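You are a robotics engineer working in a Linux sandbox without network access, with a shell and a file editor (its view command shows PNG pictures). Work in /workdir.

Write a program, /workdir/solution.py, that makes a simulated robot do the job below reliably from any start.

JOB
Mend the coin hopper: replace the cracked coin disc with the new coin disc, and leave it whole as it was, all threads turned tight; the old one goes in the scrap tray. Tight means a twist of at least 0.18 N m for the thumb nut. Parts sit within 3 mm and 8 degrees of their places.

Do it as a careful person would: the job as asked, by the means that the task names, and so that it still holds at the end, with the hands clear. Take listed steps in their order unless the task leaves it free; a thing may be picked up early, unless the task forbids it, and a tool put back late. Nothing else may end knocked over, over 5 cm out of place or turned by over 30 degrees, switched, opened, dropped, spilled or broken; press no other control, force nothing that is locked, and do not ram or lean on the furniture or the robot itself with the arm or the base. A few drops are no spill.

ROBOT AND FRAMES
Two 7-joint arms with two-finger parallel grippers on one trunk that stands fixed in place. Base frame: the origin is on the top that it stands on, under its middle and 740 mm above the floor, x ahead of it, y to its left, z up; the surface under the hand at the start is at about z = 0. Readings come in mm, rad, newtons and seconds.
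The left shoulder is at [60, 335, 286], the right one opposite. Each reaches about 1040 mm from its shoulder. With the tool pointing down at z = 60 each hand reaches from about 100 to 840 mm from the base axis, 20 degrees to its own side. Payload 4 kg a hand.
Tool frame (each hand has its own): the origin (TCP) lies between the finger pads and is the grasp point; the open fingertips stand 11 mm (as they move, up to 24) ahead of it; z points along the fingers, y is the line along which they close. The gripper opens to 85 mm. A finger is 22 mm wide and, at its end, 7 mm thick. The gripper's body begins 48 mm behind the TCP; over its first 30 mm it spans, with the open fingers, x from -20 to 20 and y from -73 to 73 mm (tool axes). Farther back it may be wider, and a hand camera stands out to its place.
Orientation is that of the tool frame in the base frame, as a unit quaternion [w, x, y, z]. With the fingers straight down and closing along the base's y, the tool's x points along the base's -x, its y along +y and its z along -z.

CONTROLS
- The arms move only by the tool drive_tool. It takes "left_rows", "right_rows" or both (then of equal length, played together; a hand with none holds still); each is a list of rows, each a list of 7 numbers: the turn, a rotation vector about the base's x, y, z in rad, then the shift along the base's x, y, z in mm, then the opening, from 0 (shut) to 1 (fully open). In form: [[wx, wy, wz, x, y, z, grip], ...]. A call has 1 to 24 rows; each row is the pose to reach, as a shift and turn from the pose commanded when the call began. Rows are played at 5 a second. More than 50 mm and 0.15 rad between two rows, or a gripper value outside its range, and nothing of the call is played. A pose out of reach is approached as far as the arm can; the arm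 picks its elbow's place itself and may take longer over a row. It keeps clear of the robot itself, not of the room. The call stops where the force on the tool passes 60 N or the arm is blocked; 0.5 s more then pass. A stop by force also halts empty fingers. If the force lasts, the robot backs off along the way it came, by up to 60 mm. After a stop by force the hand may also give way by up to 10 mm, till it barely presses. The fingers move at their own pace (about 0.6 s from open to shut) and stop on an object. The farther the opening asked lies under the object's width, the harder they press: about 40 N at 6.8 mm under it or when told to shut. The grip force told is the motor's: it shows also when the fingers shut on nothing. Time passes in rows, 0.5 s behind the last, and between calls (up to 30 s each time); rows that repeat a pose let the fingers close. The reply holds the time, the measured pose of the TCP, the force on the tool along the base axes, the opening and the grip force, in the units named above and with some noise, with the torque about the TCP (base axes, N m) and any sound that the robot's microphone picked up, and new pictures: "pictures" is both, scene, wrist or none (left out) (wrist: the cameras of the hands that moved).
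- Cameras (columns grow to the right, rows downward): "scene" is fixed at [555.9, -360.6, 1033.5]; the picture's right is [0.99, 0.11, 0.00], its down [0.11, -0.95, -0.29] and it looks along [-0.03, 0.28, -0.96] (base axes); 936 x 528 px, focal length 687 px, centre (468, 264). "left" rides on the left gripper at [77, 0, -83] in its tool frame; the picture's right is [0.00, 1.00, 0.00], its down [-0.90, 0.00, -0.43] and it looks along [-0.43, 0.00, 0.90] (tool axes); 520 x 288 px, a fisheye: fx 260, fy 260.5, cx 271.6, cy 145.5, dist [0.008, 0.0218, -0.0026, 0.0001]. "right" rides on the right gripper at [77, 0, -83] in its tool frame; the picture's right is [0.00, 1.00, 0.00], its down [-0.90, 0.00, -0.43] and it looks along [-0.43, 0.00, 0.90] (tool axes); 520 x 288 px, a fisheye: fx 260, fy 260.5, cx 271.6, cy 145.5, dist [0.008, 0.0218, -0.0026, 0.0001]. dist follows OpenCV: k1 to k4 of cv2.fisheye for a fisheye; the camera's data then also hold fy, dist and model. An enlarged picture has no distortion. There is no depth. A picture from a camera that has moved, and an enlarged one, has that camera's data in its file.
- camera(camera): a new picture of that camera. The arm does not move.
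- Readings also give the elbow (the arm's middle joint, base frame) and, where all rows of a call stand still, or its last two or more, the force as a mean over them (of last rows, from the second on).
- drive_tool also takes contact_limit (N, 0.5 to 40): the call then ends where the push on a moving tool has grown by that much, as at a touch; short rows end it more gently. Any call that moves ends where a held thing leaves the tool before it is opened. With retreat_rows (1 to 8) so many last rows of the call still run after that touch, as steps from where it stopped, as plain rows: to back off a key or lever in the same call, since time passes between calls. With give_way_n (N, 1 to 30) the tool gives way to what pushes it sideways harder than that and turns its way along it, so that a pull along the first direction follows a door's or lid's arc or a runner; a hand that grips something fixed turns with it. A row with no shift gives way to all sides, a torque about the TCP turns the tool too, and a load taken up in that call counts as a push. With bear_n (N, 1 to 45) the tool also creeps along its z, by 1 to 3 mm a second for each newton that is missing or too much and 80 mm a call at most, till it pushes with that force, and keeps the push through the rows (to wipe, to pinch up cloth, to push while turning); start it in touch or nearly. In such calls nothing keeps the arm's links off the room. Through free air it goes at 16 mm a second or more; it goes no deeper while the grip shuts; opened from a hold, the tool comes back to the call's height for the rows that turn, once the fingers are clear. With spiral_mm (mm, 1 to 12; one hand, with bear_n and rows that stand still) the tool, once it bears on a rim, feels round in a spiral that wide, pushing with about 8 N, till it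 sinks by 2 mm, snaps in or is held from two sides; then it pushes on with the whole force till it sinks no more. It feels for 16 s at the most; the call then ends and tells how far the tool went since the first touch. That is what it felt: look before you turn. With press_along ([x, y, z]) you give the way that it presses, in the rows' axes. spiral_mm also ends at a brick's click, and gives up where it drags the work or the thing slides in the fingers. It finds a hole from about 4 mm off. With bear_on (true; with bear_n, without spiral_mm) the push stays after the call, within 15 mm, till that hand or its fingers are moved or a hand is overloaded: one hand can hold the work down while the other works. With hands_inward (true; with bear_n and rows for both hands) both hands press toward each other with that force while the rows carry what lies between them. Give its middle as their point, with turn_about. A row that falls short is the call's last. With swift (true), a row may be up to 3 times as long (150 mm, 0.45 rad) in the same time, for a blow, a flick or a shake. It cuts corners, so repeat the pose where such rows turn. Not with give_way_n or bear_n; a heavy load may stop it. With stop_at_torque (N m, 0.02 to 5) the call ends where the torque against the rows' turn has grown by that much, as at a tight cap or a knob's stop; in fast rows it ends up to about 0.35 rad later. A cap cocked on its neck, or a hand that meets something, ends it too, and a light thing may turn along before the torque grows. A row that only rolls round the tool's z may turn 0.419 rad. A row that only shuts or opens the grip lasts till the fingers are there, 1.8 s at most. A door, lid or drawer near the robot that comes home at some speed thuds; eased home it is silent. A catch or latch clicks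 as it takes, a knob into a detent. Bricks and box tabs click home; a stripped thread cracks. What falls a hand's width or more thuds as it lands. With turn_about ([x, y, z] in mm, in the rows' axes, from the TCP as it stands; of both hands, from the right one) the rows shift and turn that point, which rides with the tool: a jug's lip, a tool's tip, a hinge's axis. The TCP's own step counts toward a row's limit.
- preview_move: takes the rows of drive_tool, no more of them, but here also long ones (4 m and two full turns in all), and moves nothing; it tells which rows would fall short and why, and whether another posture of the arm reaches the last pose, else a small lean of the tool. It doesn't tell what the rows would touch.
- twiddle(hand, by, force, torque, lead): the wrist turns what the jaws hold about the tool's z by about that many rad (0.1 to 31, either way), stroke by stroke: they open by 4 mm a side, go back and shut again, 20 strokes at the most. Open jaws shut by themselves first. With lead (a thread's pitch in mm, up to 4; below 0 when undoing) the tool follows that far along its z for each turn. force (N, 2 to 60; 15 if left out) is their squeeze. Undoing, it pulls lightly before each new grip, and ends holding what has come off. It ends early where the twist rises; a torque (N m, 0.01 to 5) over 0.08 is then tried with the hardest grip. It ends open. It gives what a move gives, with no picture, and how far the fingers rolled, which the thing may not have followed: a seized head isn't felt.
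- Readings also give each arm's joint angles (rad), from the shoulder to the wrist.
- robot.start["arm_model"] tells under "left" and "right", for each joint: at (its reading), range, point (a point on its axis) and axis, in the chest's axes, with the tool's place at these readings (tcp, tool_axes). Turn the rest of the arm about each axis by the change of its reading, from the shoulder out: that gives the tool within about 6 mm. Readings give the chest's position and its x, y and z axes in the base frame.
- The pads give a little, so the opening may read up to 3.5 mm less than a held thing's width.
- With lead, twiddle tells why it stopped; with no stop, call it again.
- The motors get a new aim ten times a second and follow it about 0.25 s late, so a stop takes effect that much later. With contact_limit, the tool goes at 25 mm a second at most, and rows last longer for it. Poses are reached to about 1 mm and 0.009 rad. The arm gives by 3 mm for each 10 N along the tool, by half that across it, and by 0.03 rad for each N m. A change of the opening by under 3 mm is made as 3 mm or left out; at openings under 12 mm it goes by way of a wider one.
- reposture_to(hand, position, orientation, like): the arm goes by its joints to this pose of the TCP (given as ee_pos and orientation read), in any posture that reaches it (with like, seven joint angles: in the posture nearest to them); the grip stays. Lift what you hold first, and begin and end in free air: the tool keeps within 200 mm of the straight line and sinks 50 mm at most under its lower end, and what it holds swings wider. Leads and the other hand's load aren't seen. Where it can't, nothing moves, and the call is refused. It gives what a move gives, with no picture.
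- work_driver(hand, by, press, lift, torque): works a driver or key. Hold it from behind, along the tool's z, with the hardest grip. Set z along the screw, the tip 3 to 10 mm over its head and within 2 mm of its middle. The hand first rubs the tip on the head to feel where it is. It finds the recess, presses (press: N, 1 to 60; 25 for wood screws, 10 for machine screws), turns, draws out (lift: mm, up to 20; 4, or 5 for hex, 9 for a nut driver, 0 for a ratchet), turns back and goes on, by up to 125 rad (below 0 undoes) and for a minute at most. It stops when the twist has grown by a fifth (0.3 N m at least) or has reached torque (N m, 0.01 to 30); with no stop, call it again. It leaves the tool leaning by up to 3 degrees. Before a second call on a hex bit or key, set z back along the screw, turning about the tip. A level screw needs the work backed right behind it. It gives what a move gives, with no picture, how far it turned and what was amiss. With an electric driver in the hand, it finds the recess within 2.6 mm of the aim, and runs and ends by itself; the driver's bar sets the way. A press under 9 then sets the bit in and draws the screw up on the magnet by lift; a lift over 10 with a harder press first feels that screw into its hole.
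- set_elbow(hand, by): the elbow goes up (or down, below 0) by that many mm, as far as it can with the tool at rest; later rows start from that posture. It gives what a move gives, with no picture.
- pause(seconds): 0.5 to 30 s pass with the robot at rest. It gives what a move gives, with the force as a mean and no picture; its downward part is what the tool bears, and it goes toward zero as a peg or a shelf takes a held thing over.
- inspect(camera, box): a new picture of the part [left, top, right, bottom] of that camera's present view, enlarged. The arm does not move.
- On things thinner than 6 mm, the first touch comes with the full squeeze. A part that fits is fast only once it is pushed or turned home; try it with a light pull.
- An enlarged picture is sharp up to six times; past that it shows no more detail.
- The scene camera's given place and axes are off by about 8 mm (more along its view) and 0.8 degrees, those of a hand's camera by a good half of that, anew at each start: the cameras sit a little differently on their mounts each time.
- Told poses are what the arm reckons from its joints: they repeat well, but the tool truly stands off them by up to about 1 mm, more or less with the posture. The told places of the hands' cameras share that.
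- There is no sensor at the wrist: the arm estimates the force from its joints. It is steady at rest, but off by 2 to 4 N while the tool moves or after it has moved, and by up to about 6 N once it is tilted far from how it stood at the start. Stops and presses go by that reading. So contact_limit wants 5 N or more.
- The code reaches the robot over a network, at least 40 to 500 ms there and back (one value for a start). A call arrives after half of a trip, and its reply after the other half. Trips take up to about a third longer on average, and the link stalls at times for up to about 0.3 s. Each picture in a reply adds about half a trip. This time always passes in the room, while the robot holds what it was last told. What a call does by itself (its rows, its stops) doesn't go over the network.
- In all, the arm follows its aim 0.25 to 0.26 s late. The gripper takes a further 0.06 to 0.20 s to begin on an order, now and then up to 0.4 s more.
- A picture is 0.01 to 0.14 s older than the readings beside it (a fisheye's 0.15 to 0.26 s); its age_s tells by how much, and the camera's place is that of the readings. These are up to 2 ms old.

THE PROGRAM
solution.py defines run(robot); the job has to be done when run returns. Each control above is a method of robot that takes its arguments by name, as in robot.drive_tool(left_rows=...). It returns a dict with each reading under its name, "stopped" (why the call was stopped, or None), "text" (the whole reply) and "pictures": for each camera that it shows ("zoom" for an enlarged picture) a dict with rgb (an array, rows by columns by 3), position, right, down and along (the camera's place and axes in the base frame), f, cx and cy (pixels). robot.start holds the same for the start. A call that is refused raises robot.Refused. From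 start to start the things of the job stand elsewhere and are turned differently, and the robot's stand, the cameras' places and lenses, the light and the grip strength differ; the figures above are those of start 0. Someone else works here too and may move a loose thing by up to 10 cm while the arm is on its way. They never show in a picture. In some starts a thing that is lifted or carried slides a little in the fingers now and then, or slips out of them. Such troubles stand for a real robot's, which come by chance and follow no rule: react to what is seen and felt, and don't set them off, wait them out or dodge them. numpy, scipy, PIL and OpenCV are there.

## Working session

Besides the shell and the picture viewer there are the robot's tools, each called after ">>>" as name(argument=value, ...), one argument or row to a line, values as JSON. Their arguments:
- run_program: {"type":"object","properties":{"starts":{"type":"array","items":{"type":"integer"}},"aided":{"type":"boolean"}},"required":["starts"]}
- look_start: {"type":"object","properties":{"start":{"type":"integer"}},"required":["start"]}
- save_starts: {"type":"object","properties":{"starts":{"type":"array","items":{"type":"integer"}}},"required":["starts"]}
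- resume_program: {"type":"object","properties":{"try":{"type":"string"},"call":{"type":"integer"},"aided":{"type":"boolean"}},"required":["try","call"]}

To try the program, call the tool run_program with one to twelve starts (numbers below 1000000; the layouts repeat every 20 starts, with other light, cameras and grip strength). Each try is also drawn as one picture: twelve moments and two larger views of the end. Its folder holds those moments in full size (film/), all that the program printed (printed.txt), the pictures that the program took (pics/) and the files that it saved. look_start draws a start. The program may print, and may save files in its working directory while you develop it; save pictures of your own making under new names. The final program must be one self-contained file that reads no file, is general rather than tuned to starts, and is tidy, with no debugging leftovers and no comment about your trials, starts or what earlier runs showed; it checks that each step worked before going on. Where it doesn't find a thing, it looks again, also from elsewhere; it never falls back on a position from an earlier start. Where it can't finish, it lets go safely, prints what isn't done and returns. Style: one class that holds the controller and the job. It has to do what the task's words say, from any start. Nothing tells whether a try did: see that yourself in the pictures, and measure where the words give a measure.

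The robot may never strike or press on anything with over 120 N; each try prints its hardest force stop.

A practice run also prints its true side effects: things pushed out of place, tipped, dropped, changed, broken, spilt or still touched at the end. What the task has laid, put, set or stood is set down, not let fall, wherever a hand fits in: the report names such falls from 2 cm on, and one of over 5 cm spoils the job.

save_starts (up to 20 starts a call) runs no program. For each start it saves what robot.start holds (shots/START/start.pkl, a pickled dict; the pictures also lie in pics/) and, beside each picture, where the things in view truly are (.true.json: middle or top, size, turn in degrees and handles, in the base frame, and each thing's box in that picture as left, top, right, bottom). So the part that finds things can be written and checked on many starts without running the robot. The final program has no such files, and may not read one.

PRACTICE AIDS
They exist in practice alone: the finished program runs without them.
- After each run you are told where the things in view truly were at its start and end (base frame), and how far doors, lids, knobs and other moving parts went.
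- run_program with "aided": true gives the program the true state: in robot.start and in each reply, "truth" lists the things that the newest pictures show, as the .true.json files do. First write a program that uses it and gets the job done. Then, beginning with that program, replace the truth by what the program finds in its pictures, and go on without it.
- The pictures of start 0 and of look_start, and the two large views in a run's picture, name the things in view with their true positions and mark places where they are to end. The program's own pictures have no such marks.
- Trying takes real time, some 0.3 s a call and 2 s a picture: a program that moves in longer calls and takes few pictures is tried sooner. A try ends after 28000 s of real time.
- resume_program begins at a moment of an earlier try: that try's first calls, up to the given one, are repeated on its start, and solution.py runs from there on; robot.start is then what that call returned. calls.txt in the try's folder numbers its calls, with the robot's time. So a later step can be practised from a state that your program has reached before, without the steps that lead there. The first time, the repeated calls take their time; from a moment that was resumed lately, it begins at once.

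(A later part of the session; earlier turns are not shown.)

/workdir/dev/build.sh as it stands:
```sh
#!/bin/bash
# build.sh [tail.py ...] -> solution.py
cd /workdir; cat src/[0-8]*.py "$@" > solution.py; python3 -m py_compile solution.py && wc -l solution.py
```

>>> run_program(
  starts=[333,308,310,311,312,314,316,317,318,326,353,339],
  aided=false,
)

```text
start 333: the program ran to its end; ended at 977 s after 553 calls; force stops 0; side effects: none; picture: runs/051_start333/film.png
truly, at the start (base frame, mm): coin disc middle [211.0, -268.0, 10.0], turned 58.0 degrees; stirrer middle [180.0, 0.0, 72.0], turned -90.0 degrees; hopper bowl middle [180.0, 0.0, 81.0], turned -90.0 degrees; spindle cap middle [180.0, 0.0, 89.0], turned -90.0 degrees; thumb nut middle [180.0, 88.0, 67.0], turned -90.0 degrees; thumb nut middle [180.0, -88.0, 67.0], turned -90.0 degrees; cracked coin disc middle [180.0, 0.0, 56.0], turned -90.0 degrees; scrap top [19.0, -157.0, 4.0], turned 71.0 degrees; coin hopper leaflet middle [468.0, 68.0, 133.0], turned -82.0 degrees
truly, at the end (base frame, mm): coin disc middle [180.0, -1.0, 56.0], turned 0.0 degrees; stirrer middle [180.0, 0.0, 72.0], turned -90.0 degrees; hopper bowl middle [181.0, 0.0, 81.0], turned -90.0 degrees; spindle cap middle [180.0, 0.0, 89.0], turned -90.0 degrees; thumb nut middle [180.0, 88.0, 67.0], turned -70.0 degrees; thumb nut middle [180.0, -88.0, 67.0], turned -115.0 degrees; cracked coin disc middle [19.0, -165.0, 14.0], turned 1.0 degrees; scrap top [19.0, -157.0, 4.0], turned 71.0 degrees; scrap tray middle [19.0, -157.0, 18.0], turned 71.0 degrees; coin hopper leaflet middle [468.0, 68.0, 133.0], turned -82.0 degrees
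Done: find the hopper.
Done: calibrate the hand camera.
Done: find the new disc and the tray.
Trouble: the first thumb nut slipped out of the fingers.
Trouble: the first thumb nut slipped out of the fingers.
Done: take off the first thumb nut.
Done: take off the second thumb nut.
Done: take off the bowl.
Done: take off the spindle cap.
Done: take off the stirrer.
Done: lay the cracked disc in the scrap tray.
Done: fit the new coin disc.
Done: fit the stirrer.
Done: fit the spindle cap.
Done: fit the bowl.
Done: fit the first thumb nut.
Done: fit the second thumb nut.
Done: clear the hands.
The hopper is mended.

start 308: the program ran to its end; ended at 883 s after 381 calls; force stops 0; side effects: none; picture: runs/051_start308/film.png
truly, at the start (base frame, mm): coin disc middle [612.0, 49.0, 10.0], turned 73.0 degrees; stirrer middle [400.0, -20.0, 72.0], turned 0.0 degrees; hopper bowl middle [400.0, -20.0, 81.0], turned 0.0 degrees; spindle cap middle [400.0, -20.0, 89.0], turned 0.0 degrees; thumb nut middle [312.0, -20.0, 67.0], turned 0.0 degrees; thumb nut middle [488.0, -20.0, 67.0], turned 0.0 degrees; cracked coin disc middle [400.0, -20.0, 56.0], turned 0.0 degrees; scrap top [563.0, -200.0, 4.0], turned 74.0 degrees; coin hopper leaflet middle [428.0, 274.0, 133.0], turned 10.0 degrees; scrap tray middle [563.0, -200.0, 18.0], turned 74.0 degrees
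truly, at the end (base frame, mm): coin disc middle [400.0, -20.0, 56.0], turned 90.0 degrees; stirrer middle [400.0, -20.0, 72.0], turned 0.0 degrees; hopper bowl middle [399.0, -21.0, 81.0], turned 0.0 degrees; spindle cap middle [400.0, -20.0, 89.0], turned 5.0 degrees; thumb nut middle [312.0, -20.0, 67.0], turned -101.0 degrees; thumb nut middle [488.0, -20.0, 67.0], turned 65.0 degrees; cracked coin disc middle [564.0, -199.0, 14.0], turned -16.0 degrees; scrap top [563.0, -200.0, 4.0], turned 74.0 degrees; coin hopper leaflet middle [428.0, 274.0, 133.0], turned 10.0 degrees; scrap tray middle [563.0, -200.0, 18.0], turned 74.0 degrees
Done: find the hopper.
Done: calibrate the hand camera.
Done: find the new disc and the tray.
Done: take off the first thumb nut.
Done: take off the second thumb nut.
Done: take off the bowl.
Done: take off the spindle cap.
Done: take off the stirrer.
Done: lay the cracked disc in the scrap tray.
Done: fit the new coin disc.
Done: fit the stirrer.
Done: fit the spindle cap.
Done: fit the bowl.
Done: fit the first thumb nut.
Done: fit the second thumb nut.
Done: clear the hands.
The hopper is mended.

start 310: the program ran to its end; ended at 1025 s after 485 calls; force stops 0; side effects: none; picture: runs/051_start310/film.png
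truly, at the start (base frame, mm): coin disc middle [697.0, -134.0, 10.0], turned -76.0 degrees; stirrer middle [400.0, -20.0, 72.0], turned 0.0 degrees; hopper bowl middle [400.0, -20.0, 81.0], turned 0.0 degrees; spindle cap middle [400.0, -20.0, 89.0], turned 0.0 degrees; thumb nut middle [312.0, -20.0, 67.0], turned 0.0 degrees; thumb nut middle [488.0, -20.0, 67.0], turned 0.0 degrees; cracked coin disc middle [400.0, -20.0, 56.0], turned 0.0 degrees; scrap top [642.0, 32.0, 4.0], turned 79.0 degrees; coin hopper leaflet middle [464.0, 249.0, 133.0], turned -7.0 degrees; scrap tray middle [642.0, 32.0, 18.0], turned 79.0 degrees
truly, at the end (base frame, mm): coin disc middle [400.0, -20.0, 56.0], turned -90.0 degrees; stirrer middle [400.0, -20.0, 72.0], turned 0.0 degrees; hopper bowl middle [400.0, -20.0, 81.0], turned 0.0 degrees; spindle cap middle [400.0, -20.0, 89.0], turned 116.0 degrees; thumb nut middle [312.0, -20.0, 67.0], turned -103.0 degrees; thumb nut middle [488.0, -20.0, 67.0], turned 75.0 degrees; cracked coin disc middle [642.0, 34.0, 14.0], turned -11.0 degrees; scrap top [642.0, 32.0, 4.0], turned 79.0 degrees; coin hopper leaflet middle [464.0, 249.0, 133.0], turned -7.0 degrees; scrap tray middle [642.0, 32.0, 18.0], turned 79.0 degrees
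Done: find the hopper.
Done: calibrate the hand camera.
Done: find the new disc and the tray.
Done: take off the first thumb nut.
Done: take off the second thumb nut.
Done: take off the bowl.
Done: take off the spindle cap.
Done: take off the stirrer.
Done: lay the cracked disc in the scrap tray.
Done: fit the new coin disc.
Done: fit the stirrer.
Trouble: the spindle cap slipped out of the fingers.
Done: fit the spindle cap.
Trouble: the bowl slipped out of the fingers.
Done: fit the bowl.
Done: fit the first thumb nut.
Done: fit the second thumb nut.
Done: clear the hands.
The hopper is mended.

start 311: the program ran to its end; ended at 769 s after 383 calls; force stops 0; side effects: none; picture: runs/051_start311/film.png
truly, at the start (base frame, mm): coin disc middle [492.0, -179.0, 10.0], turned 102.0 degrees; stirrer middle [400.0, -20.0, 72.0], turned 0.0 degrees; hopper bowl middle [400.0, -20.0, 81.0], turned 0.0 degrees; spindle cap middle [400.0, -20.0, 89.0], turned 0.0 degrees; thumb nut middle [312.0, -20.0, 67.0], turned 0.0 degrees; thumb nut middle [488.0, -20.0, 67.0], turned 0.0 degrees; cracked coin disc middle [400.0, -20.0, 56.0], turned 0.0 degrees; scrap top [772.0, -11.0, 4.0], turned 10.0 degrees; coin hopper leaflet middle [510.0, 263.0, 133.0], turned 13.0 degrees
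truly, at the end (base frame, mm): coin disc middle [400.0, -20.0, 56.0], turned 90.0 degrees; stirrer middle [400.0, -20.0, 72.0], turned 0.0 degrees; hopper bowl middle [400.0, -20.0, 81.0], turned 0.0 degrees; spindle cap middle [400.0, -20.0, 89.0], turned 1.0 degrees; thumb nut middle [312.0, -20.0, 67.0], turned -102.0 degrees; thumb nut middle [488.0, -20.0, 67.0], turned 78.0 degrees; cracked coin disc middle [765.0, -12.0, 14.0], turned 10.0 degrees; scrap top [772.0, -11.0, 4.0], turned 10.0 degrees; coin hopper leaflet middle [510.0, 263.0, 133.0], turned 13.0 degrees; scrap tray middle [772.0, -11.0, 18.0], turned 10.0 degrees
Done: find the hopper.
Done: calibrate the hand camera.
Done: find the new disc and the tray.
Done: take off the first thumb nut.
Done: take off the second thumb nut.
Done: take off the bowl.
Done: take off the spindle cap.
Done: take off the stirrer.
Done: lay the cracked disc in the scrap tray.
Done: fit the new coin disc.
Done: fit the stirrer.
Done: fit the spindle cap.
Done: fit the bowl.
Done: fit the first thumb nut.
Done: fit the second thumb nut.
Done: clear the hands.
The hopper is mended.

start 312: the program ran to its end; ended at 806 s after 379 calls; force stops 0; side effects: none; picture: runs/051_start312/film.png
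truly, at the start (base frame, mm): coin disc middle [557.0, 40.0, 10.0], turned 20.0 degrees; stirrer middle [400.0, -20.0, 72.0], turned 0.0 degrees; hopper bowl middle [400.0, -20.0, 81.0], turned 0.0 degrees; spindle cap middle [400.0, -20.0, 89.0], turned 0.0 degrees; thumb nut middle [312.0, -20.0, 67.0], turned 0.0 degrees; thumb nut middle [488.0, -20.0, 67.0], turned 0.0 degrees; cracked coin disc middle [400.0, -20.0, 56.0], turned 0.0 degrees; scrap top [708.0, -85.0, 4.0], turned 17.0 degrees; coin hopper leaflet middle [466.0, 256.0, 133.0], turned 0.0 degrees; scrap tray middle [708.0, -85.0, 18.0], turned 17.0 degrees
truly, at the end (base frame, mm): coin disc middle [400.0, -20.0, 56.0], turned 0.0 degrees; stirrer middle [400.0, -20.0, 72.0], turned 0.0 degrees; hopper bowl middle [401.0, -20.0, 81.0], turned 0.0 degrees; spindle cap middle [400.0, -20.0, 89.0], turned 0.0 degrees; thumb nut middle [312.0, -20.0, 67.0], turned -103.0 degrees; thumb nut middle [488.0, -20.0, 67.0], turned 36.0 degrees; cracked coin disc middle [709.0, -83.0, 14.0], turned 17.0 degrees; scrap top [708.0, -85.0, 4.0], turned 17.0 degrees; coin hopper leaflet middle [466.0, 256.0, 133.0], turned 0.0 degrees; scrap tray middle [708.0, -85.0, 18.0], turned 17.0 degrees
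Done: find the hopper.
Done: calibrate the hand camera.
Done: find the new disc and the tray.
Done: take off the first thumb nut.
Done: take off the second thumb nut.
Done: take off the bowl.
Done: take off the spindle cap.
Done: take off the stirrer.
Done: lay the cracked disc in the scrap tray.
Done: fit the new coin disc.
Done: fit the stirrer.
Done: fit the spindle cap.
Done: fit the bowl.
Done: fit the first thumb nut.
Done: fit the second thumb nut.
Done: clear the hands.
The hopper is mended.

start 314: the program ran to its end; ended at 1007 s after 465 calls; force stops 0; side effects: none; picture: runs/051_start314/film.png
truly, at the start (base frame, mm): coin disc middle [550.0, -202.0, 10.0], turned 49.0 degrees; stirrer middle [400.0, -20.0, 72.0], turned 0.0 degrees; hopper bowl middle [400.0, -20.0, 81.0], turned 0.0 degrees; spindle cap middle [400.0, -20.0, 89.0], turned 0.0 degrees; thumb nut middle [312.0, -20.0, 67.0], turned 0.0 degrees; thumb nut middle [488.0, -20.0, 67.0], turned 0.0 degrees; cracked coin disc middle [400.0, -20.0, 56.0], turned 0.0 degrees; scrap top [625.0, 32.0, 4.0], turned 29.0 degrees; coin hopper leaflet middle [481.0, 260.0, 133.0], turned -4.0 degrees; scrap tray middle [625.0, 32.0, 18.0], turned 29.0 degrees
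truly, at the end (base frame, mm): coin disc middle [400.0, -20.0, 56.0], turned 90.0 degrees; stirrer middle [400.0, -20.0, 72.0], turned 0.0 degrees; hopper bowl middle [400.0, -20.0, 81.0], turned 0.0 degrees; spindle cap middle [400.0, -20.0, 89.0], turned 0.0 degrees; thumb nut middle [312.0, -20.0, 67.0], turned -134.0 degrees; thumb nut middle [488.0, -20.0, 67.0], turned 124.0 degrees; cracked coin disc middle [626.0, 33.0, 14.0], turned 29.0 degrees; scrap top [625.0, 32.0, 4.0], turned 29.0 degrees; coin hopper leaflet middle [481.0, 260.0, 133.0], turned -4.0 degrees; scrap tray middle [625.0, 32.0, 18.0], turned 29.0 degrees
Done: find the hopper.
Done: calibrate the hand camera.
Done: find the new disc and the tray.
Done: take off the first thumb nut.
Trouble: the second thumb nut slipped out of the fingers.
Trouble: the second thumb nut slipped out of the fingers.
Done: take off the second thumb nut.
Done: take off the bowl.
Done: take off the spindle cap.
Trouble: the stirrer slipped out of the fingers.
Done: take off the stirrer.
Done: lay the cracked disc in the scrap tray.
Done: fit the new coin disc.
Done: fit the stirrer.
Done: fit the spindle cap.
Done: fit the bowl.
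Done: fit the first thumb nut.
Done: fit the second thumb nut.
Done: clear the hands.
The hopper is mended.

start 316: the program ran to its end; ended at 778 s after 377 calls; force stops 0; side effects: none; picture: runs/051_start316/film.png
truly, at the start (base frame, mm): coin disc middle [597.0, -34.0, 10.0], turned -163.0 degrees; stirrer middle [400.0, -20.0, 72.0], turned 0.0 degrees; hopper bowl middle [400.0, -20.0, 81.0], turned 0.0 degrees; spindle cap middle [400.0, -20.0, 89.0], turned 0.0 degrees; thumb nut middle [312.0, -20.0, 67.0], turned 0.0 degrees; thumb nut middle [488.0, -20.0, 67.0], turned 0.0 degrees; cracked coin disc middle [400.0, -20.0, 56.0], turned 0.0 degrees; scrap top [754.0, 32.0, 4.0], turned -15.0 degrees; coin hopper leaflet middle [391.0, 205.0, 133.0], turned 5.0 degrees
truly, at the end (base frame, mm): coin disc middle [400.0, -20.0, 56.0], turned 180.0 degrees; stirrer middle [400.0, -20.0, 72.0], turned 0.0 degrees; hopper bowl middle [401.0, -19.0, 81.0], turned 0.0 degrees; spindle cap middle [400.0, -20.0, 89.0], turned -1.0 degrees; thumb nut middle [312.0, -20.0, 67.0], turned -178.0 degrees; thumb nut middle [488.0, -20.0, 67.0], turned 76.0 degrees; cracked coin disc middle [747.0, 34.0, 14.0], turned 5.0 degrees; scrap top [754.0, 32.0, 4.0], turned -15.0 degrees; coin hopper leaflet middle [391.0, 205.0, 133.0], turned 5.0 degrees; scrap tray middle [754.0, 32.0, 18.0], turned -15.0 degrees
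Done: find the hopper.
Done: calibrate the hand camera.
Done: find the new disc and the tray.
Done: take off the first thumb nut.
Done: take off the second thumb nut.
Done: take off the bowl.
Done: take off the spindle cap.
Done: take off the stirrer.
Done: lay the cracked disc in the scrap tray.
Done: fit the new coin disc.
Done: fit the stirrer.
Done: fit the spindle cap.
Done: fit the bowl.
Done: fit the first thumb nut.
Done: fit the second thumb nut.
Done: clear the hands.
The hopper is mended.

start 317: the program ran to its end; ended at 1111 s after 518 calls; force stops 0; side effects: none; picture: runs/051_start317/film.png
truly, at the start (base frame, mm): coin disc middle [619.0, -60.0, 10.0], turned 91.0 degrees; stirrer middle [400.0, -20.0, 72.0], turned 0.0 degrees; hopper bowl middle [400.0, -20.0, 81.0], turned 0.0 degrees; spindle cap middle [400.0, -20.0, 89.0], turned 0.0 degrees; thumb nut middle [312.0, -20.0, 67.0], turned 0.0 degrees; thumb nut middle [488.0, -20.0, 67.0], turned 0.0 degrees; cracked coin disc middle [400.0, -20.0, 56.0], turned 0.0 degrees; scrap top [770.0, -24.0, 4.0], turned -21.0 degrees; coin hopper leaflet middle [406.0, 244.0, 133.0], turned 15.0 degrees
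truly, at the end (base frame, mm): coin disc middle [400.0, -20.0, 56.0], turned 90.0 degrees; stirrer middle [400.0, -20.0, 72.0], turned 0.0 degrees; hopper bowl middle [400.0, -20.0, 81.0], turned 0.0 degrees; spindle cap middle [400.0, -20.0, 89.0], turned 8.0 degrees; thumb nut middle [312.0, -20.0, 67.0], turned -30.0 degrees; thumb nut middle [488.0, -20.0, 67.0], turned 71.0 degrees; cracked coin disc middle [763.0, -21.0, 14.0], turned -1.0 degrees; scrap top [770.0, -24.0, 4.0], turned -21.0 degrees; coin hopper leaflet middle [406.0, 244.0, 133.0], turned 15.0 degrees; scrap tray middle [770.0, -24.0, 18.0], turned -21.0 degrees
Done: find the hopper.
Done: calibrate the hand camera.
Done: find the new disc and the tray.
Done: take off the first thumb nut.
Done: take off the second thumb nut.
Done: take off the bowl.
Done: take off the spindle cap.
Done: take off the stirrer.
Done: lay the cracked disc in the scrap tray.
Done: fit the new coin disc.
Done: fit the stirrer.
Done: fit the spindle cap.
Done: fit the bowl.
Done: fit the first thumb nut.
Trouble: the second thumb nut slipped out of the fingers.
Trouble: the second thumb nut slipped out of the fingers.
Trouble: the second thumb nut slipped out of the fingers.
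Done: fit the second thumb nut.
Done: clear the hands.
The hopper is mended.

start 318: the program ran to its end; ended at 846 s after 394 calls; force stops 0; side effects: none; picture: runs/051_start318/film.png
truly, at the start (base frame, mm): coin disc middle [747.0, -113.0, 10.0], turned 115.0 degrees; stirrer middle [500.0, -20.0, 72.0], turned 0.0 degrees; hopper bowl middle [500.0, -20.0, 81.0], turned 0.0 degrees; spindle cap middle [500.0, -20.0, 89.0], turned 0.0 degrees; thumb nut middle [412.0, -20.0, 67.0], turned 0.0 degrees; thumb nut middle [588.0, -20.0, 67.0], turned 0.0 degrees; cracked coin disc middle [500.0, -20.0, 56.0], turned 0.0 degrees; scrap top [667.0, 102.0, 4.0], turned -137.0 degrees; coin hopper leaflet middle [461.0, 308.0, 133.0], turned -2.0 degrees; scrap tray middle [667.0, 102.0, 18.0], turned -137.0 degrees
truly, at the end (base frame, mm): coin disc middle [500.0, -20.0, 56.0], turned 90.0 degrees; stirrer middle [500.0, -20.0, 72.0], turned 0.0 degrees; hopper bowl middle [500.0, -20.0, 81.0], turned 0.0 degrees; spindle cap middle [500.0, -20.0, 89.0], turned 0.0 degrees; thumb nut middle [412.0, -20.0, 67.0], turned 73.0 degrees; thumb nut middle [588.0, -20.0, 67.0], turned 72.0 degrees; cracked coin disc middle [667.0, 102.0, 14.0], turned -37.0 degrees; scrap top [667.0, 102.0, 4.0], turned -137.0 degrees; scrap tray middle [667.0, 102.0, 18.0], turned -137.0 degrees; coin hopper leaflet middle [461.0, 308.0, 133.0], turned -2.0 degrees
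Done: find the hopper.
Done: calibrate the hand camera.
Done: find the new disc and the tray.
Done: take off the first thumb nut.
Done: take off the second thumb nut.
Done: take off the bowl.
Done: take off the spindle cap.
Done: take off the stirrer.
Done: lay the cracked disc in the scrap tray.
Done: fit the new coin disc.
Done: fit the stirrer.
Done: fit the spindle cap.
Trouble: the bowl slipped out of the fingers.
Done: fit the bowl.
Done: fit the first thumb nut.
Done: fit the second thumb nut.
Done: clear the hands.
The hopper is mended.

start 326: the program ran to its end; ended at 932 s after 517 calls; force stops 0; side effects: none; picture: runs/051_start326/film.png
truly, at the start (base frame, mm): coin disc middle [214.0, -79.0, 10.0], turned 80.0 degrees; stirrer middle [230.0, 150.0, 72.0], turned -90.0 degrees; hopper bowl middle [230.0, 150.0, 81.0], turned -90.0 degrees; spindle cap middle [230.0, 150.0, 89.0], turned -90.0 degrees; thumb nut middle [230.0, 238.0, 67.0], turned -90.0 degrees; thumb nut middle [230.0, 62.0, 67.0], turned -90.0 degrees; cracked coin disc middle [230.0, 150.0, 56.0], turned -90.0 degrees; scrap top [335.0, -232.0, 4.0], turned -107.0 degrees; coin hopper leaflet middle [417.0, 228.0, 133.0], turned -86.0 degrees; scrap tray middle [335.0, -232.0, 18.0], turned -107.0 degrees
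truly, at the end (base frame, mm): coin disc middle [230.0, 150.0, 56.0], turned 90.0 degrees; stirrer middle [230.0, 150.0, 72.0], turned -90.0 degrees; hopper bowl middle [231.0, 151.0, 81.0], turned -90.0 degrees; spindle cap middle [230.0, 150.0, 89.0], turned -90.0 degrees; thumb nut middle [230.0, 238.0, 67.0], turned -74.0 degrees; thumb nut middle [230.0, 62.0, 67.0], turned -48.0 degrees; cracked coin disc middle [339.0, -232.0, 14.0], turned -137.0 degrees; scrap top [335.0, -232.0, 4.0], turned -107.0 degrees; coin hopper leaflet middle [417.0, 228.0, 133.0], turned -86.0 degrees
Done: find the hopper.
Done: calibrate the hand camera.
Done: find the new disc and the tray.
Done: take off the first thumb nut.
Done: take off the second thumb nut.
Done: take off the bowl.
Done: take off the spindle cap.
Done: take off the stirrer.
Done: lay the cracked disc in the scrap tray.
Done: fit the new coin disc.
Done: fit the stirrer.
Done: fit the spindle cap.
Done: fit the bowl.
Done: fit the first thumb nut.
Done: fit the second thumb nut.
Done: clear the hands.
The hopper is mended.

start 353: the program ran to its end; ended at 1115 s after 603 calls; force stops 0; side effects: none; picture: runs/051_start353/film.png
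truly, at the start (base frame, mm): coin disc middle [211.0, -268.0, 10.0], turned 58.0 degrees; stirrer middle [180.0, 0.0, 72.0], turned -90.0 degrees; hopper bowl middle [180.0, 0.0, 81.0], turned -90.0 degrees; spindle cap middle [180.0, 0.0, 89.0], turned -90.0 degrees; thumb nut middle [180.0, 88.0, 67.0], turned -90.0 degrees; thumb nut middle [180.0, -88.0, 67.0], turned -90.0 degrees; cracked coin disc middle [180.0, 0.0, 56.0], turned -90.0 degrees; scrap top [19.0, -157.0, 4.0], turned 71.0 degrees; coin hopper leaflet middle [468.0, 68.0, 133.0], turned -82.0 degrees
truly, at the end (base frame, mm): coin disc middle [180.0, 0.0, 56.0], turned 0.0 degrees; stirrer middle [180.0, -1.0, 72.0], turned -90.0 degrees; hopper bowl middle [180.0, 0.0, 81.0], turned -90.0 degrees; spindle cap middle [180.0, 0.0, 89.0], turned -90.0 degrees; thumb nut middle [180.0, 88.0, 67.0], turned -6.0 degrees; thumb nut middle [180.0, -88.0, 67.0], turned -8.0 degrees; cracked coin disc middle [27.0, -160.0, 14.0], turned -39.0 degrees; scrap top [19.0, -157.0, 4.0], turned 71.0 degrees; scrap tray middle [19.0, -157.0, 18.0], turned 71.0 degrees; coin hopper leaflet middle [468.0, 68.0, 133.0], turned -82.0 degrees
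Done: find the hopper.
Done: calibrate the hand camera.
Done: find the new disc and the tray.
Done: take off the first thumb nut.
Done: take off the second thumb nut.
Done: take off the bowl.
Done: take off the spindle cap.
Done: take off the stirrer.
Done: lay the cracked disc in the scrap tray.
Done: fit the new coin disc.
Done: fit the stirrer.
Done: fit the spindle cap.
Done: fit the bowl.
Done: fit the first thumb nut.
Trouble: the second thumb nut slipped out of the fingers.
Trouble: the second thumb nut slipped out of the fingers.
Done: fit the second thumb nut.
Done: clear the hands.
The hopper is mended.

start 339: the program ran to its end; ended at 962 s after 530 calls; force stops 0; side effects: none; picture: runs/051_start339/film.png
truly, at the start (base frame, mm): coin disc middle [110.0, 24.0, 10.0], turned -173.0 degrees; stirrer middle [230.0, 150.0, 72.0], turned -90.0 degrees; hopper bowl middle [230.0, 150.0, 81.0], turned -90.0 degrees; spindle cap middle [230.0, 150.0, 89.0], turned -90.0 degrees; thumb nut middle [230.0, 238.0, 67.0], turned -90.0 degrees; thumb nut middle [230.0, 62.0, 67.0], turned -90.0 degrees; cracked coin disc middle [230.0, 150.0, 56.0], turned -90.0 degrees; scrap top [224.0, -189.0, 4.0], turned -111.0 degrees; coin hopper leaflet middle [563.0, 190.0, 133.0], turned -89.0 degrees; scrap tray middle [224.0, -189.0, 18.0], turned -111.0 degrees
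truly, at the end (base frame, mm): coin disc middle [230.0, 150.0, 56.0], turned -180.0 degrees; stirrer middle [230.0, 150.0, 72.0], turned -90.0 degrees; hopper bowl middle [230.0, 149.0, 81.0], turned -90.0 degrees; spindle cap middle [230.0, 150.0, 89.0], turned -94.0 degrees; thumb nut middle [230.0, 238.0, 67.0], turned -105.0 degrees; thumb nut middle [230.0, 62.0, 67.0], turned -47.0 degrees; cracked coin disc middle [218.0, -186.0, 14.0], turned -141.0 degrees; scrap top [224.0, -189.0, 4.0], turned -111.0 degrees; coin hopper leaflet middle [563.0, 190.0, 133.0], turned -89.0 degrees
Done: find the hopper.
Done: calibrate the hand camera.
Done: find the new disc and the tray.
Done: take off the first thumb nut.
Done: take off the second thumb nut.
Done: take off the bowl.
Done: take off the spindle cap.
Done: take off the stirrer.
Done: lay the cracked disc in the scrap tray.
Done: fit the new coin disc.
Done: fit the stirrer.
Done: fit the spindle cap.
Done: fit the bowl.
Done: fit the first thumb nut.
Done: fit the second thumb nut.
Done: clear the hands.
The hopper is mended.
```

```bash
cd /workdir && cp -r src src_bak_051 && cat > dev/sheet.py <<'E'
import sys,glob
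from PIL import Image,ImageDraw
run,a,b=sys.argv[1],int(sys.argv[2]),int(sys.argv[3])
fs=[g for g in sorted(glob.glob(f'/workdir/runs/{run}/pics/*.png'),key=lambda g:int(g.split('/')[-1].split('_')[0])) if a<=int(g.split('/')[-1].split('_')[0])<=b and ('zoom' in g or '-a' in sys.argv)]
c=8; s=185
W=Image.new('RGB',(c*s,(len(fs)+c-1)//c*s))
for i,f in enumerate(fs):
    im=Image.open(f).convert('RGB'); im.thumbnail((s,s)); ImageDraw.Draw(im).text((2,2),f.split('/')[-1][:-4],fill=(0,255,0)); W.paste(im,(i%c*s,i//c*s))
W.save('/workdir/v.png')
E
ls runs/051_start317/pics | grep png | tail -60 | tr '\n' ' '; python3 dev/sheet.py 051_start317 365 600
```

```text
159_zoom.png 166_zoom.png 169_zoom.png 175_zoom.png 177_zoom.png 184_zoom.png 188_zoom.png 193_zoom.png 198_zoom.png 204_zoom.png 208_zoom.png 211_zoom.png 217_zoom.png 218_zoom.png 220_zoom.png 229_zoom.png 237_zoom.png 241_zoom.png 250_zoom.png 257_zoom.png 259_zoom.png 267_zoom.png 283_zoom.png 286_zoom.png 298_zoom.png 306_zoom.png 309_zoom.png 318_zoom.png 362_zoom.png 367_zoom.png 377_zoom.png 378_zoom.png 379_right.png 380_zoom.png 386_zoom.png 397_zoom.png 398_zoom.png 399_right.png 400_zoom.png 407_zoom.png 412_zoom.png 415_zoom.png 419_zoom.png 424_zoom.png 430_zoom.png 439_zoom.png 449_zoom.png 452_zoom.png 460_zoom.png 468_right.png 469_zoom.png 471_zoom.png 483_zoom.png 488_zoom.png 494_zoom.png 505_zoom.png 510_zoom.png 515_zoom.png 524_zoom.png 571_zoom.png 
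```

View /workdir/v.png

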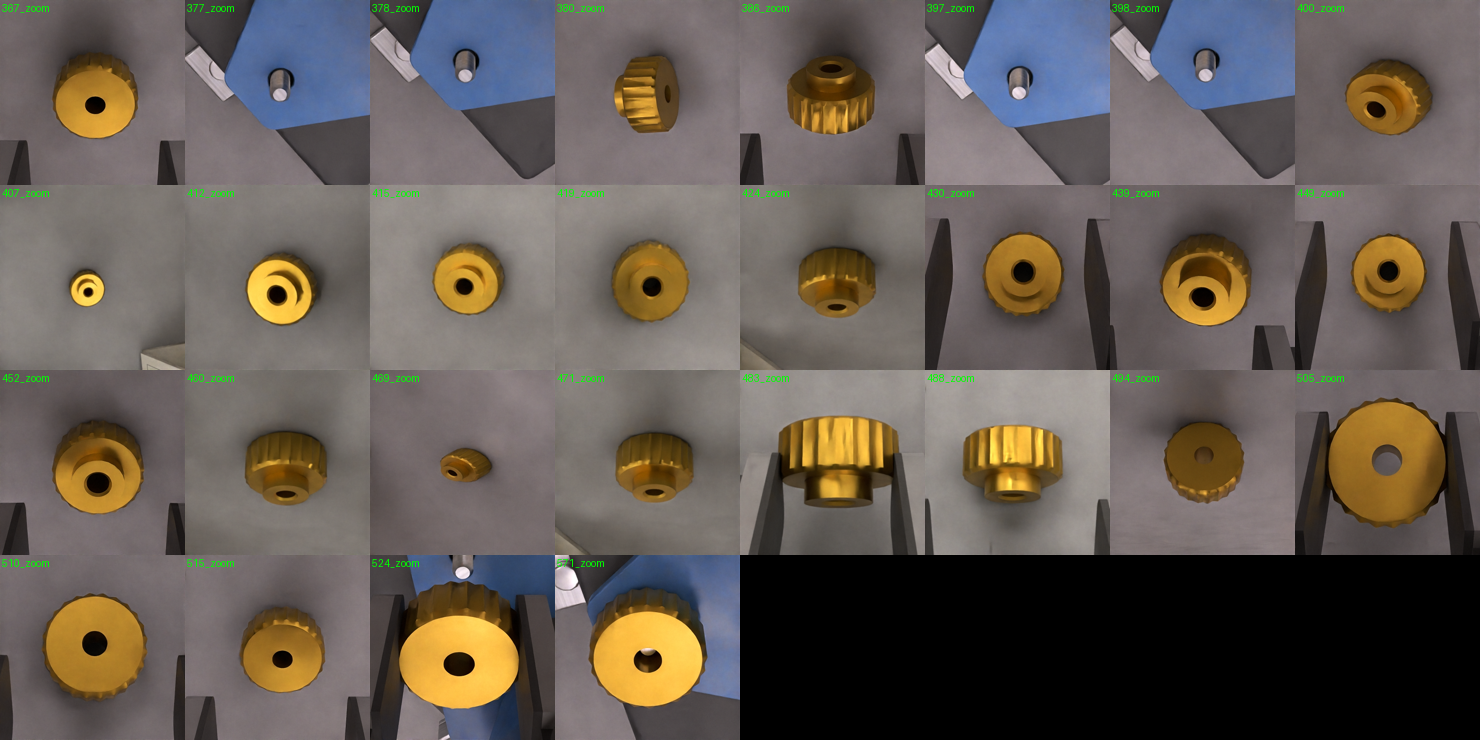

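```bash
cd /workdir && cat dev/tail.py; cat dev/show.sh; cat dev/drops.py; sed -n 127,255p src/20_shapes.py
```

```text
# ======================= DEBUG TAIL =======================
import builtins, time, traceback, sys, os
np.set_printoptions(precision=1, suppress=True, linewidth=220)
_log = open('log.txt', 'w')
def L(*a): builtins.print(*a, file=_log, flush=True)
def print(*a):
    L('>>>', *a)
    if not str(a[0]).startswith('Done'): builtins.print(*a)
NAMES = {'new coin disc': 'coin disc', 'bowl': 'hopper bowl', 'hopper': 'hopper bowl', 'first thumb nut': 'thumb nut', 'second thumb nut': 'thumb nut', 'leaflet': 'coin hopper leaflet'}
class Proxy:
    def __init__(s, robot):
        s.r = robot; s.start = robot.start; s.Refused = robot.Refused; s.n = 0; s.truth = robot.start.get('truth') or []; s.t = 0; s.pics = 0
    def __getattr__(s, name):
        def call(**k):
            r = getattr(s.r, name)(**k); s.n += 1
            if r.get('truth'): s.truth = r['truth']
            s.t = r.get('t', s.t)
            st = '/'.join([f.name for f in traceback.extract_stack()[:-1] if f.name not in ('run', 'attempt', 'drive', 'play', 'wrapped', '<module>', '<genexpr>', '<listcomp>')][-3:])
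            if name in ('camera', 'inspect'):
                s.pics += 1; L(s.n, name, k, st, 'pic', s.pics); return r
            h = 'left' if 'left_rows' in k or k.get('hand') == 'left' or (name == 'pause' and s.job.main.name == 'left') else 'right'
            rows = k.get(h + '_rows'); A = s.job.arms[h]
            ex = [l for l in r['text'].split('\n') if not l.startswith(('left', 'right', 'chest', 't:', 'stopped', 'truth'))]
            w, x, y, z = r[h + '_orientation']; P = motion([*r[h + '_ee_pos'], *Rotation.from_quat([x, y, z, w]).as_rotvec()])
            B = Record(shoulder=A.shoulder, pose=P, elbow=np.array(r[h + '_elbow'])); c = coordinates_of(B, P[None])[0]
            err = (P[:3, 3] - A.aim[:3, 3] - rows[-1][3:6]) if rows else ''
            L(s.n, f'{s.t:.0f}s', h[0], st, len(rows) if rows else name, {a: b for a, b in k.items() if 'rows' not in a and a != 'hand'} or '', P[:3, 3], f'r{c[3]:.2f} l{norm(c[4:]):.2f} sw{elbow_swing(B)[0]:.2f} j{r[h + "_joint angles"][0]:.1f},{r[h + "_joint angles"][1]:.1f},{r[h + "_joint angles"][2]:.1f}', 'e', err,
              'F', r[h + '_wrist_force'], 'Tz', r[h + '_torque'][2], 'w', r[h + '_grip_width'], 'g', r[h + '_grasp_force'], 'STOP ' + r['stopped'][:260] if r['stopped'] else '', *[e[:200] for e in ex if not e.startswith('stops so')])
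            if 'heard' in r['text']: L('   HEARD', repr(r.get('heard')))
            return r
        return call
def _truth(job, thing, pose):
    c = [t for t in job.robot.truth if t['name'] == NAMES.get(thing.name, thing.name) and 'centre' in t]
    if not c: return ''
    mid = carry(pose, (0, 0, thing.shape.height / 2 if thing.kind != 'hopper' else 81))
    t = min(c, key=lambda t: norm(mid - t['centre']))
    return f"err {mid - t['centre']} yaw {math.degrees(wrap(yaw_of(pose) - math.radians(t['yaw']), thing.shape.period or 1e-9)):.1f} tilt {t['tilt']}"
_fit = fit; _best = [0, 0]
def fit(*a, **k):
    r = _fit(*a, **k)
    if r.share > _best[0]: _best[:] = r.share, r.shown
    return r
def _wrap(name):
    f = getattr(HopperRepair, name)
    def wrapped(self, *a, **k):
        _best[:] = 0, 0; t = time.process_time()
        try: r = f(self, *a, **k)
        finally:
            if name == 'check_hold' and a[0].held:
                A = a[0]; L('   HOLD', A.held.name, f'share {_best[0]:.2f}/{_best[1]:.2f}', A.hold[:3, 3], f'lean {math.degrees(lean_of(A.pose @ A.hold)):.1f}', _truth(self, A.held, A.pose @ A.hold))
        if name == 'sight':
            L('   SIGHT', a[0].name, f'share {_best[0]:.2f}/{_best[1]:.2f} cpu {time.process_time() - t:.1f}', *((r[1].pose[:3, 3], f'{math.degrees(yaw_of(r[1].pose)):.1f} lean {math.degrees(lean_of(r[1].pose)):.1f}', _truth(self, a[0], r[1].pose)) if r[1] else ('NONE',)))
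        if name == 'spot_leaflet': L('   LEAFLET', r, _best, r and self.things.leaflet.pose[:2, 3], [t['centre'] for t in self.robot.truth if 'leaflet' in t['name']])
        if name == 'bears_twist': L('   TWIST', r)
        if name == 'calibrate': C = self.cameras[a[0].name].correction; L('   CAL', C[:3, 3], np.degrees(turn_between(ORIGIN, C)), a[1].pose[:3, 3], _truth(self, a[1], a[1].pose))
        return r
    setattr(HopperRepair, name, wrapped)
for _n in ('sight', 'check_hold', 'spot_leaflet', 'bears_twist', 'calibrate'): _wrap(_n)
def run(robot):
    p = Proxy(robot); p.job = HopperRepair(p)
    try: p.job.run()
    except Exception: L(traceback.format_exc()); raise
    builtins.print(f't {p.t:.0f} calls {p.n} pics {p.pics} cpu {time.process_time():.0f} main {p.job.main.name}')
#!/bin/bash
# show.sh run [grep-v]: compact log
grep -v "raise_elbow" /workdir/runs/$1/log.txt | sed -E 's/ Tz \S+//; s/\{.camera.*\} //; s/  +/ /g; s/stopped in row ([0-9]+) \((left|right) hand\)//; s/; the commanded pose is now the measured one//; s/\[ /[/g' | cut -c1-${W:-200}

# ======================= DROP INJECTION (experiments only) =======================
_play = HopperRepair.play
_D = Record(rng=None, part=None, left=None, count={})
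DROP_P = dict(nut=0.6, cap=0.35, disc=0.35, stirrer=0.15, bowl=0)
def play(self, arm, poses, **options):
    D = _D
    if D.rng is None: D.rng = np.random.default_rng(int(abs(self.robot.start['left_ee_pos'][0] * 10)))
    part = arm.held
    if part is not D.part:
        D.part, D.left = part, None
        if part is not None and D.count.get((part.name, part.seated), 0) < 1 and D.rng.random() < DROP_P[part.kind]:
            D.left = int(D.rng.integers(2, 13))
    free = part is not None and not part.seated and not options and gap(poses[-1], arm.aim) > 8
    if free and D.left is not None:
        if D.left >= len(poses): D.left -= len(poses)
        else:
            k = D.left; D.left = None; key = (part.name, False); D.count[key] = D.count.get(key, 0) + 0.5
            rows = [[*turn_between(arm.aim, p), *(p - arm.aim)[:3, 3], (0 if i < k - 1 else part.width + 8) / 85] for i, p in enumerate(poses[:k + 2])]
            _r = self.read(self.robot.drive_tool(**{f"{arm.name}_rows": np.array(rows).tolist()})); arm.aim = arm.pose if _r['stopped'] else poses[:k + 2][-1]
            self.robot.pause(seconds=2)
            for cam in ('scene', arm.name):
                self.robot.camera(camera=cam)
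                L('   DROP', part.name, cam, 'from', carry(inv(self.things.hopper.pose), (arm.pose @ arm.hold)[:3, 3]).round(), 'to',
                  [(carry(inv(self.things.hopper.pose), t['centre']).round(), t['tilt']) for t in self.robot.truth if t['name'] == NAMES.get(part.name, part.name) and 'centre' in t])
            return _play(self, arm, [arm.aim])
    return _play(self, arm, poses, **options)
HopperRepair.play = play
def make_things():
    """The things of the job.

    bulk is the room that one takes. The rest tells how it is gripped: the height of the
    fingertips over its underside, the jaws' opening round it and on it, and how far off its middle.
    A part that has fallen over may be rescued with other grips, by the rim or by the faces. A disc
    or the stirrer is then let go at a lean from which it tips onto its underside.
    """
    def thing(name, kind, shape, bulk, tips=0, opening=0, width=0, aside=0, rescue=None):
        return Record(name=name, kind=kind, shape=shape, bulk=bulk, tips=tips, aside=aside,
                      jaws=(opening, width), opening=opening, width=width, rescue=rescue, tried=[],
                      pose=None, seat=None, seated=False, fitted=False, lost=False,
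                      seen_by=None, sureness=0)

    def by_faces(height, back, lean):
        grips = [backed(motion([0, 0, height / 2, roll, 0, 0]), back)
                 for roll in (TURN / 4, -TURN / 4)]
        return Record(grips=grips, jaws=(height + 11, height), lean=lean)

    def nut(name):
        return thing(name, "nut", nut_shape(), [drum(ORIGIN, 14, 0, 17)], 3.8, 35, 27,
                     rescue=by_faces(17, 18, TURN / 4))

    def disc(name, colour):
        bulk = [drum(ORIGIN, 42, 0, 5), drum(ORIGIN, 12, 0, 19)]
        by_rim = frame(2.5 * UP) @ DOWN @ motion([0, 0, 0, 0, -2.27, 0]) @ frame(-5 * UP)
        return thing(name, "disc", disc_shape(colour), bulk, 7, 36, 24,
                     rescue=Record(grips=[by_rim], jaws=(FULL_OPENING, 82), lean=1.31))

    stirrer = stirrer_shape()
    page = motion([0, 0, 0, PAGE_LEAN, 0, 0])
    return Record(
        hopper=thing("hopper", "hopper", hopper_shape(),
                     [block(ORIGIN, BODY * (-1, -1, 0), BODY), drum(ORIGIN, 7, 0, PIN_TOP),
                      drum(ORIGIN, 48, 0, 52), block(ORIGIN, (-128, -13, 0), (128, 13, 10)),
                      block(ORIGIN, (-22, -70, 0), (22, 70, 40))]
                     + [drum(frame((x, 0, 0)), 4, 0, STUD_TOP) for x in (-STUD, STUD)]),
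        leaflet=thing("leaflet", "leaflet", leaflet_shape(),
                      [block(page, (-212, 0, -4), (212, 307, 2)),
                       block(ORIGIN, (-212, 0, 0), (212, 195, 3))]),
        tray=thing("scrap tray", "tray", tray_shape(),
                   [block(frame(yaw=yaw), (59, -63, 0), (63, 63, 35))
                    for yaw in np.arange(4) * TURN / 4]),
        new=disc("new coin disc", "white"), old=disc("cracked coin disc", "tan"),
        stirrer=thing("stirrer", "stirrer", stirrer, stirrer.solids, 3, 36, 24,
                      rescue=by_faces(14, 26, 0.89)),
        cap=thing("spindle cap", "cap", cap_shape(), [drum(ORIGIN, 11, 0, 19)], 3, 35, 22,
                  rescue=by_faces(19, 19, TURN / 4)),
        bowl=thing("bowl", "bowl", bowl_shape(),
                   [drum(ORIGIN, 51, 0, 54), block(ORIGIN, (-102, -16, 0), (102, 16, 4)),
                    block(ORIGIN, (-72, -40, 0), (72, 40, 4))], 37, 22, 5, 48.6),
        first_nut=nut("first thumb nut"), second_nut=nut("second thumb nut"))


def bulk_of(thing):
    """The room that a thing takes on the bench, if its place is known."""
    if thing.pose is None or thing.lost:
        return []
    return [placed(solid, thing.pose) for solid in thing.bulk]


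def grip_on(part, spin, tilt, side=1):
    """A tool pose in a part's axes.

    Tilted, the pads' lower corners take the grip. From one to three eighths of a turn, the
    fingertips also stay off the table while the part lies on its side.
    """
    sine, cosine, middle = math.sin(tilt), math.cos(tilt), part.shape.height / 2
    tips, past = np.sign(cosine) * (part.tips + 11 * abs(sine) - middle), 9.5 * sine
    if abs(cosine) < 0.72:
        tips, past = 3 * cosine, np.sign(sine) * min(8, part.jaws[1] / 2 - 1.5 - 11 * abs(cosine))
    return frame((0, 0, middle + tips), spin) @ DOWN @ frame((past, side * part.aside, 0)) \
        @ motion([0, 0, 0, 0, tilt, 0]) @ frame((0, 0, -FINGERTIP))


def jaws_for(part, tilt):
    return (part.rescue if part.rescue and tilt == RESCUE else part).jaws


def grips_from_above(part, pose, tilt, askew=False):
    """All grips of one tilt that come from above and end over what a part at a pose lies on.

    The grips for a rescue count as the most tilted.
    """
    spins = math.atan2(pose[2, 1], pose[2, 0] + 1e-3) + np.arange(24) * TURN / 24
    if tilt == RESCUE:
        rescues = part.rescue.grips if part.rescue and lean_of(pose) > 1.2 else ()
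        grips = [frame(yaw=spin) @ grip for spin in spins for grip in rescues]
    else:
        if part.shape.period == TURN / 2:
            spins = np.add.outer((0, TURN / 2), (0, -0.5, 0.5) if askew else 0).ravel()
        grips = [grip_on(part, spin, tilt, side) for spin in spins
                 for side in ((1, -1) if part.aside else (1,))
                 if abs(tilt) < 0.75 or not part.shape.period]
    grips, opening = np.reshape(grips, (-1, 4, 4)), jaws_for(part, tilt)[0]
    rises = (pose @ grips)[:, 2]
    tips = rises[:, 2:] @ (fingertip(opening), 1) - np.abs(rises[:, :2]) @ (11, opening / 2 + 7)
    return grips[(rises[:, 2] < -0.62) & (tips > lowest(part.shape, pose))]


def lowest(shape, pose):
    return min(pose[2, 3], carry(pose, shape.edges[:, :3])[:, 2].min())


def resting(part, hold):
    """How a hand that isn't turned lays its part down: as near upright as its grip allows."""
    pose = frame(-(DOWN @ hold)[:3, 3]) @ DOWN @ hold
    lean = 0 if pose[2, 2] > 0.55 or not part.rescue else part.rescue.lean
    if pose[2, 2] < -0.87:
        lean = TURN / 2
    pose = swung(pose, math.cos(lean) * UP + math.sin(lean) * unit(pose[:3, 2] * (1, 1, 0)))
    return raised(pose, -lowest(part.shape, pose))


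def outline(part):
    """Points round a part, in its own axes."""
    if part.kind == "bowl":
        ears = [(x, y, 0) for x in (-102, 102) for y in (-11, 11)] \
            + [(x, y, 0) for x in (-66, 66) for y in (-31, 0, 31)]
        return np.vstack([*(ring(51, z, spacing=20)[::2, :3] for z in (0, 54)), ears])
    if part.kind == "stirrer":
        return np.vstack([ring(12, 0)[::6, :3], [(x, 0, 2) for x in (-31, -20, 20, 31)]])
    points = ring(part.shape.radius, 0, spacing=20)[::2, :3]
    return np.vstack([points, points[::2] / 2, [(0, 0, 0)]])


def crowding(room):
    """The cost of laying a part down with so little room round it."""
    return np.where(room > 18, (np.maximum(0, 60 - room) / 12) ** 2, np.inf)
```

```bash
cd /workdir && cp solution.py final_051.py && bash dev/build.sh dev/tail.py
```

```text
1956 solution.py
```

>>> run_program(
  starts=[317,314,333,353],
  aided=true,
)

```text
start 317: the program ran to its end; ended at 785 s after 390 calls; force stops 0; side effects: none; picture: runs/052_start317/film.png
truly, at the start (base frame, mm): coin disc middle [619.0, -60.0, 10.0], turned 91.0 degrees; stirrer middle [400.0, -20.0, 72.0], turned 0.0 degrees; hopper bowl middle [400.0, -20.0, 81.0], turned 0.0 degrees; spindle cap middle [400.0, -20.0, 89.0], turned 0.0 degrees; thumb nut middle [312.0, -20.0, 67.0], turned 0.0 degrees; thumb nut middle [488.0, -20.0, 67.0], turned 0.0 degrees; cracked coin disc middle [400.0, -20.0, 56.0], turned 0.0 degrees; scrap top [770.0, -24.0, 4.0], turned -21.0 degrees; coin hopper leaflet middle [406.0, 244.0, 133.0], turned 15.0 degrees
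truly, at the end (base frame, mm): coin disc middle [400.0, -20.0, 56.0], turned 90.0 degrees; stirrer middle [400.0, -20.0, 72.0], turned 0.0 degrees; hopper bowl middle [400.0, -20.0, 81.0], turned 0.0 degrees; spindle cap middle [400.0, -20.0, 89.0], turned 0.0 degrees; thumb nut middle [312.0, -20.0, 67.0], turned -106.0 degrees; thumb nut middle [488.0, -20.0, 67.0], turned 73.0 degrees; cracked coin disc middle [768.0, -31.0, 14.0], turned 19.0 degrees; scrap top [770.0, -24.0, 4.0], turned -21.0 degrees; coin hopper leaflet middle [406.0, 244.0, 133.0], turned 15.0 degrees; scrap tray middle [770.0, -24.0, 18.0], turned -21.0 degrees
The hopper is mended.
t 784 calls 390 pics 53 cpu 41 main right

start 314: the program ran to its end; ended at 804 s after 384 calls; force stops 0; side effects: none; picture: runs/052_start314/film.png
truly, at the start (base frame, mm): coin disc middle [550.0, -202.0, 10.0], turned 49.0 degrees; stirrer middle [400.0, -20.0, 72.0], turned 0.0 degrees; hopper bowl middle [400.0, -20.0, 81.0], turned 0.0 degrees; spindle cap middle [400.0, -20.0, 89.0], turned 0.0 degrees; thumb nut middle [312.0, -20.0, 67.0], turned 0.0 degrees; thumb nut middle [488.0, -20.0, 67.0], turned 0.0 degrees; cracked coin disc middle [400.0, -20.0, 56.0], turned 0.0 degrees; scrap top [625.0, 32.0, 4.0], turned 29.0 degrees; coin hopper leaflet middle [481.0, 260.0, 133.0], turned -4.0 degrees; scrap tray middle [625.0, 32.0, 18.0], turned 29.0 degrees
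truly, at the end (base frame, mm): coin disc middle [400.0, -20.0, 56.0], turned 90.0 degrees; stirrer middle [400.0, -20.0, 72.0], turned 0.0 degrees; hopper bowl middle [401.0, -20.0, 81.0], turned 0.0 degrees; spindle cap middle [400.0, -20.0, 89.0], turned 1.0 degrees; thumb nut middle [312.0, -20.0, 67.0], turned -100.0 degrees; thumb nut middle [488.0, -20.0, 67.0], turned 125.0 degrees; cracked coin disc middle [625.0, 33.0, 14.0], turned 29.0 degrees; scrap top [625.0, 32.0, 4.0], turned 29.0 degrees; coin hopper leaflet middle [481.0, 260.0, 133.0], turned -4.0 degrees; scrap tray middle [625.0, 32.0, 18.0], turned 29.0 degrees
The hopper is mended.
t 804 calls 384 pics 53 cpu 43 main right

start 333: the program ran to its end; ended at 594 s after 386 calls; force stops 0; side effects: none; picture: runs/052_start333/film.png
truly, at the start (base frame, mm): coin disc middle [211.0, -268.0, 10.0], turned 58.0 degrees; stirrer middle [180.0, 0.0, 72.0], turned -90.0 degrees; hopper bowl middle [180.0, 0.0, 81.0], turned -90.0 degrees; spindle cap middle [180.0, 0.0, 89.0], turned -90.0 degrees; thumb nut middle [180.0, 88.0, 67.0], turned -90.0 degrees; thumb nut middle [180.0, -88.0, 67.0], turned -90.0 degrees; cracked coin disc middle [180.0, 0.0, 56.0], turned -90.0 degrees; scrap top [19.0, -157.0, 4.0], turned 71.0 degrees; coin hopper leaflet middle [468.0, 68.0, 133.0], turned -82.0 degrees
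truly, at the end (base frame, mm): coin disc middle [211.0, -268.0, 10.0], turned 58.0 degrees; stirrer middle [398.0, -240.0, 7.0], turned -60.0 degrees; hopper bowl middle [396.0, 458.0, 27.0], turned -82.0 degrees; spindle cap middle [301.0, -96.0, 10.0], turned -41.0 degrees; thumb nut middle [326.0, -239.0, 9.0], turned -67.0 degrees; thumb nut middle [277.0, -167.0, 9.0], turned -43.0 degrees; cracked coin disc middle [18.0, -164.0, 14.0], turned 1.0 degrees; scrap top [19.0, -157.0, 4.0], turned 71.0 degrees; scrap tray middle [19.0, -157.0, 18.0], turned 71.0 degrees; coin hopper leaflet middle [468.0, 68.0, 133.0], turned -82.0 degrees
Stopped: the scrap tray can't be found. Not done: lay the cracked disc in the scrap tray; fit the new coin disc; fit the stirrer; fit the spindle cap; fit the bowl; fit the first thumb nut; fit the second thumb nut; clear the hands
t 594 calls 386 pics 110 cpu 74 main left

start 353: the program ran to its end; ended at 1148 s after 594 calls; force stops 0; side effects: none; picture: runs/052_start353/film.png
truly, at the start (base frame, mm): coin disc middle [211.0, -268.0, 10.0], turned 58.0 degrees; stirrer middle [180.0, 0.0, 72.0], turned -90.0 degrees; hopper bowl middle [180.0, 0.0, 81.0], turned -90.0 degrees; spindle cap middle [180.0, 0.0, 89.0], turned -90.0 degrees; thumb nut middle [180.0, 88.0, 67.0], turned -90.0 degrees; thumb nut middle [180.0, -88.0, 67.0], turned -90.0 degrees; cracked coin disc middle [180.0, 0.0, 56.0], turned -90.0 degrees; scrap top [19.0, -157.0, 4.0], turned 71.0 degrees; coin hopper leaflet middle [468.0, 68.0, 133.0], turned -82.0 degrees
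truly, at the end (base frame, mm): coin disc middle [180.0, 0.0, 56.0], turned 0.0 degrees; stirrer middle [180.0, 0.0, 72.0], turned -90.0 degrees; hopper bowl middle [181.0, 0.0, 81.0], turned -90.0 degrees; spindle cap middle [180.0, 0.0, 89.0], turned -87.0 degrees; thumb nut middle [180.0, 88.0, 67.0], turned -132.0 degrees; thumb nut middle [180.0, -88.0, 67.0], turned -28.0 degrees; cracked coin disc middle [17.0, -166.0, 14.0], turned 1.0 degrees; scrap top [19.0, -157.0, 4.0], turned 71.0 degrees; scrap tray middle [19.0, -157.0, 18.0], turned 71.0 degrees; coin hopper leaflet middle [468.0, 68.0, 133.0], turned -82.0 degrees
Trouble: the second thumb nut slipped out of the fingers.
Trouble: the second thumb nut isn't seen in the fingers.
Trouble: the second thumb nut slipped out of the fingers.
The hopper is mended.
t 1148 calls 594 pics 62 cpu 102 main left
```

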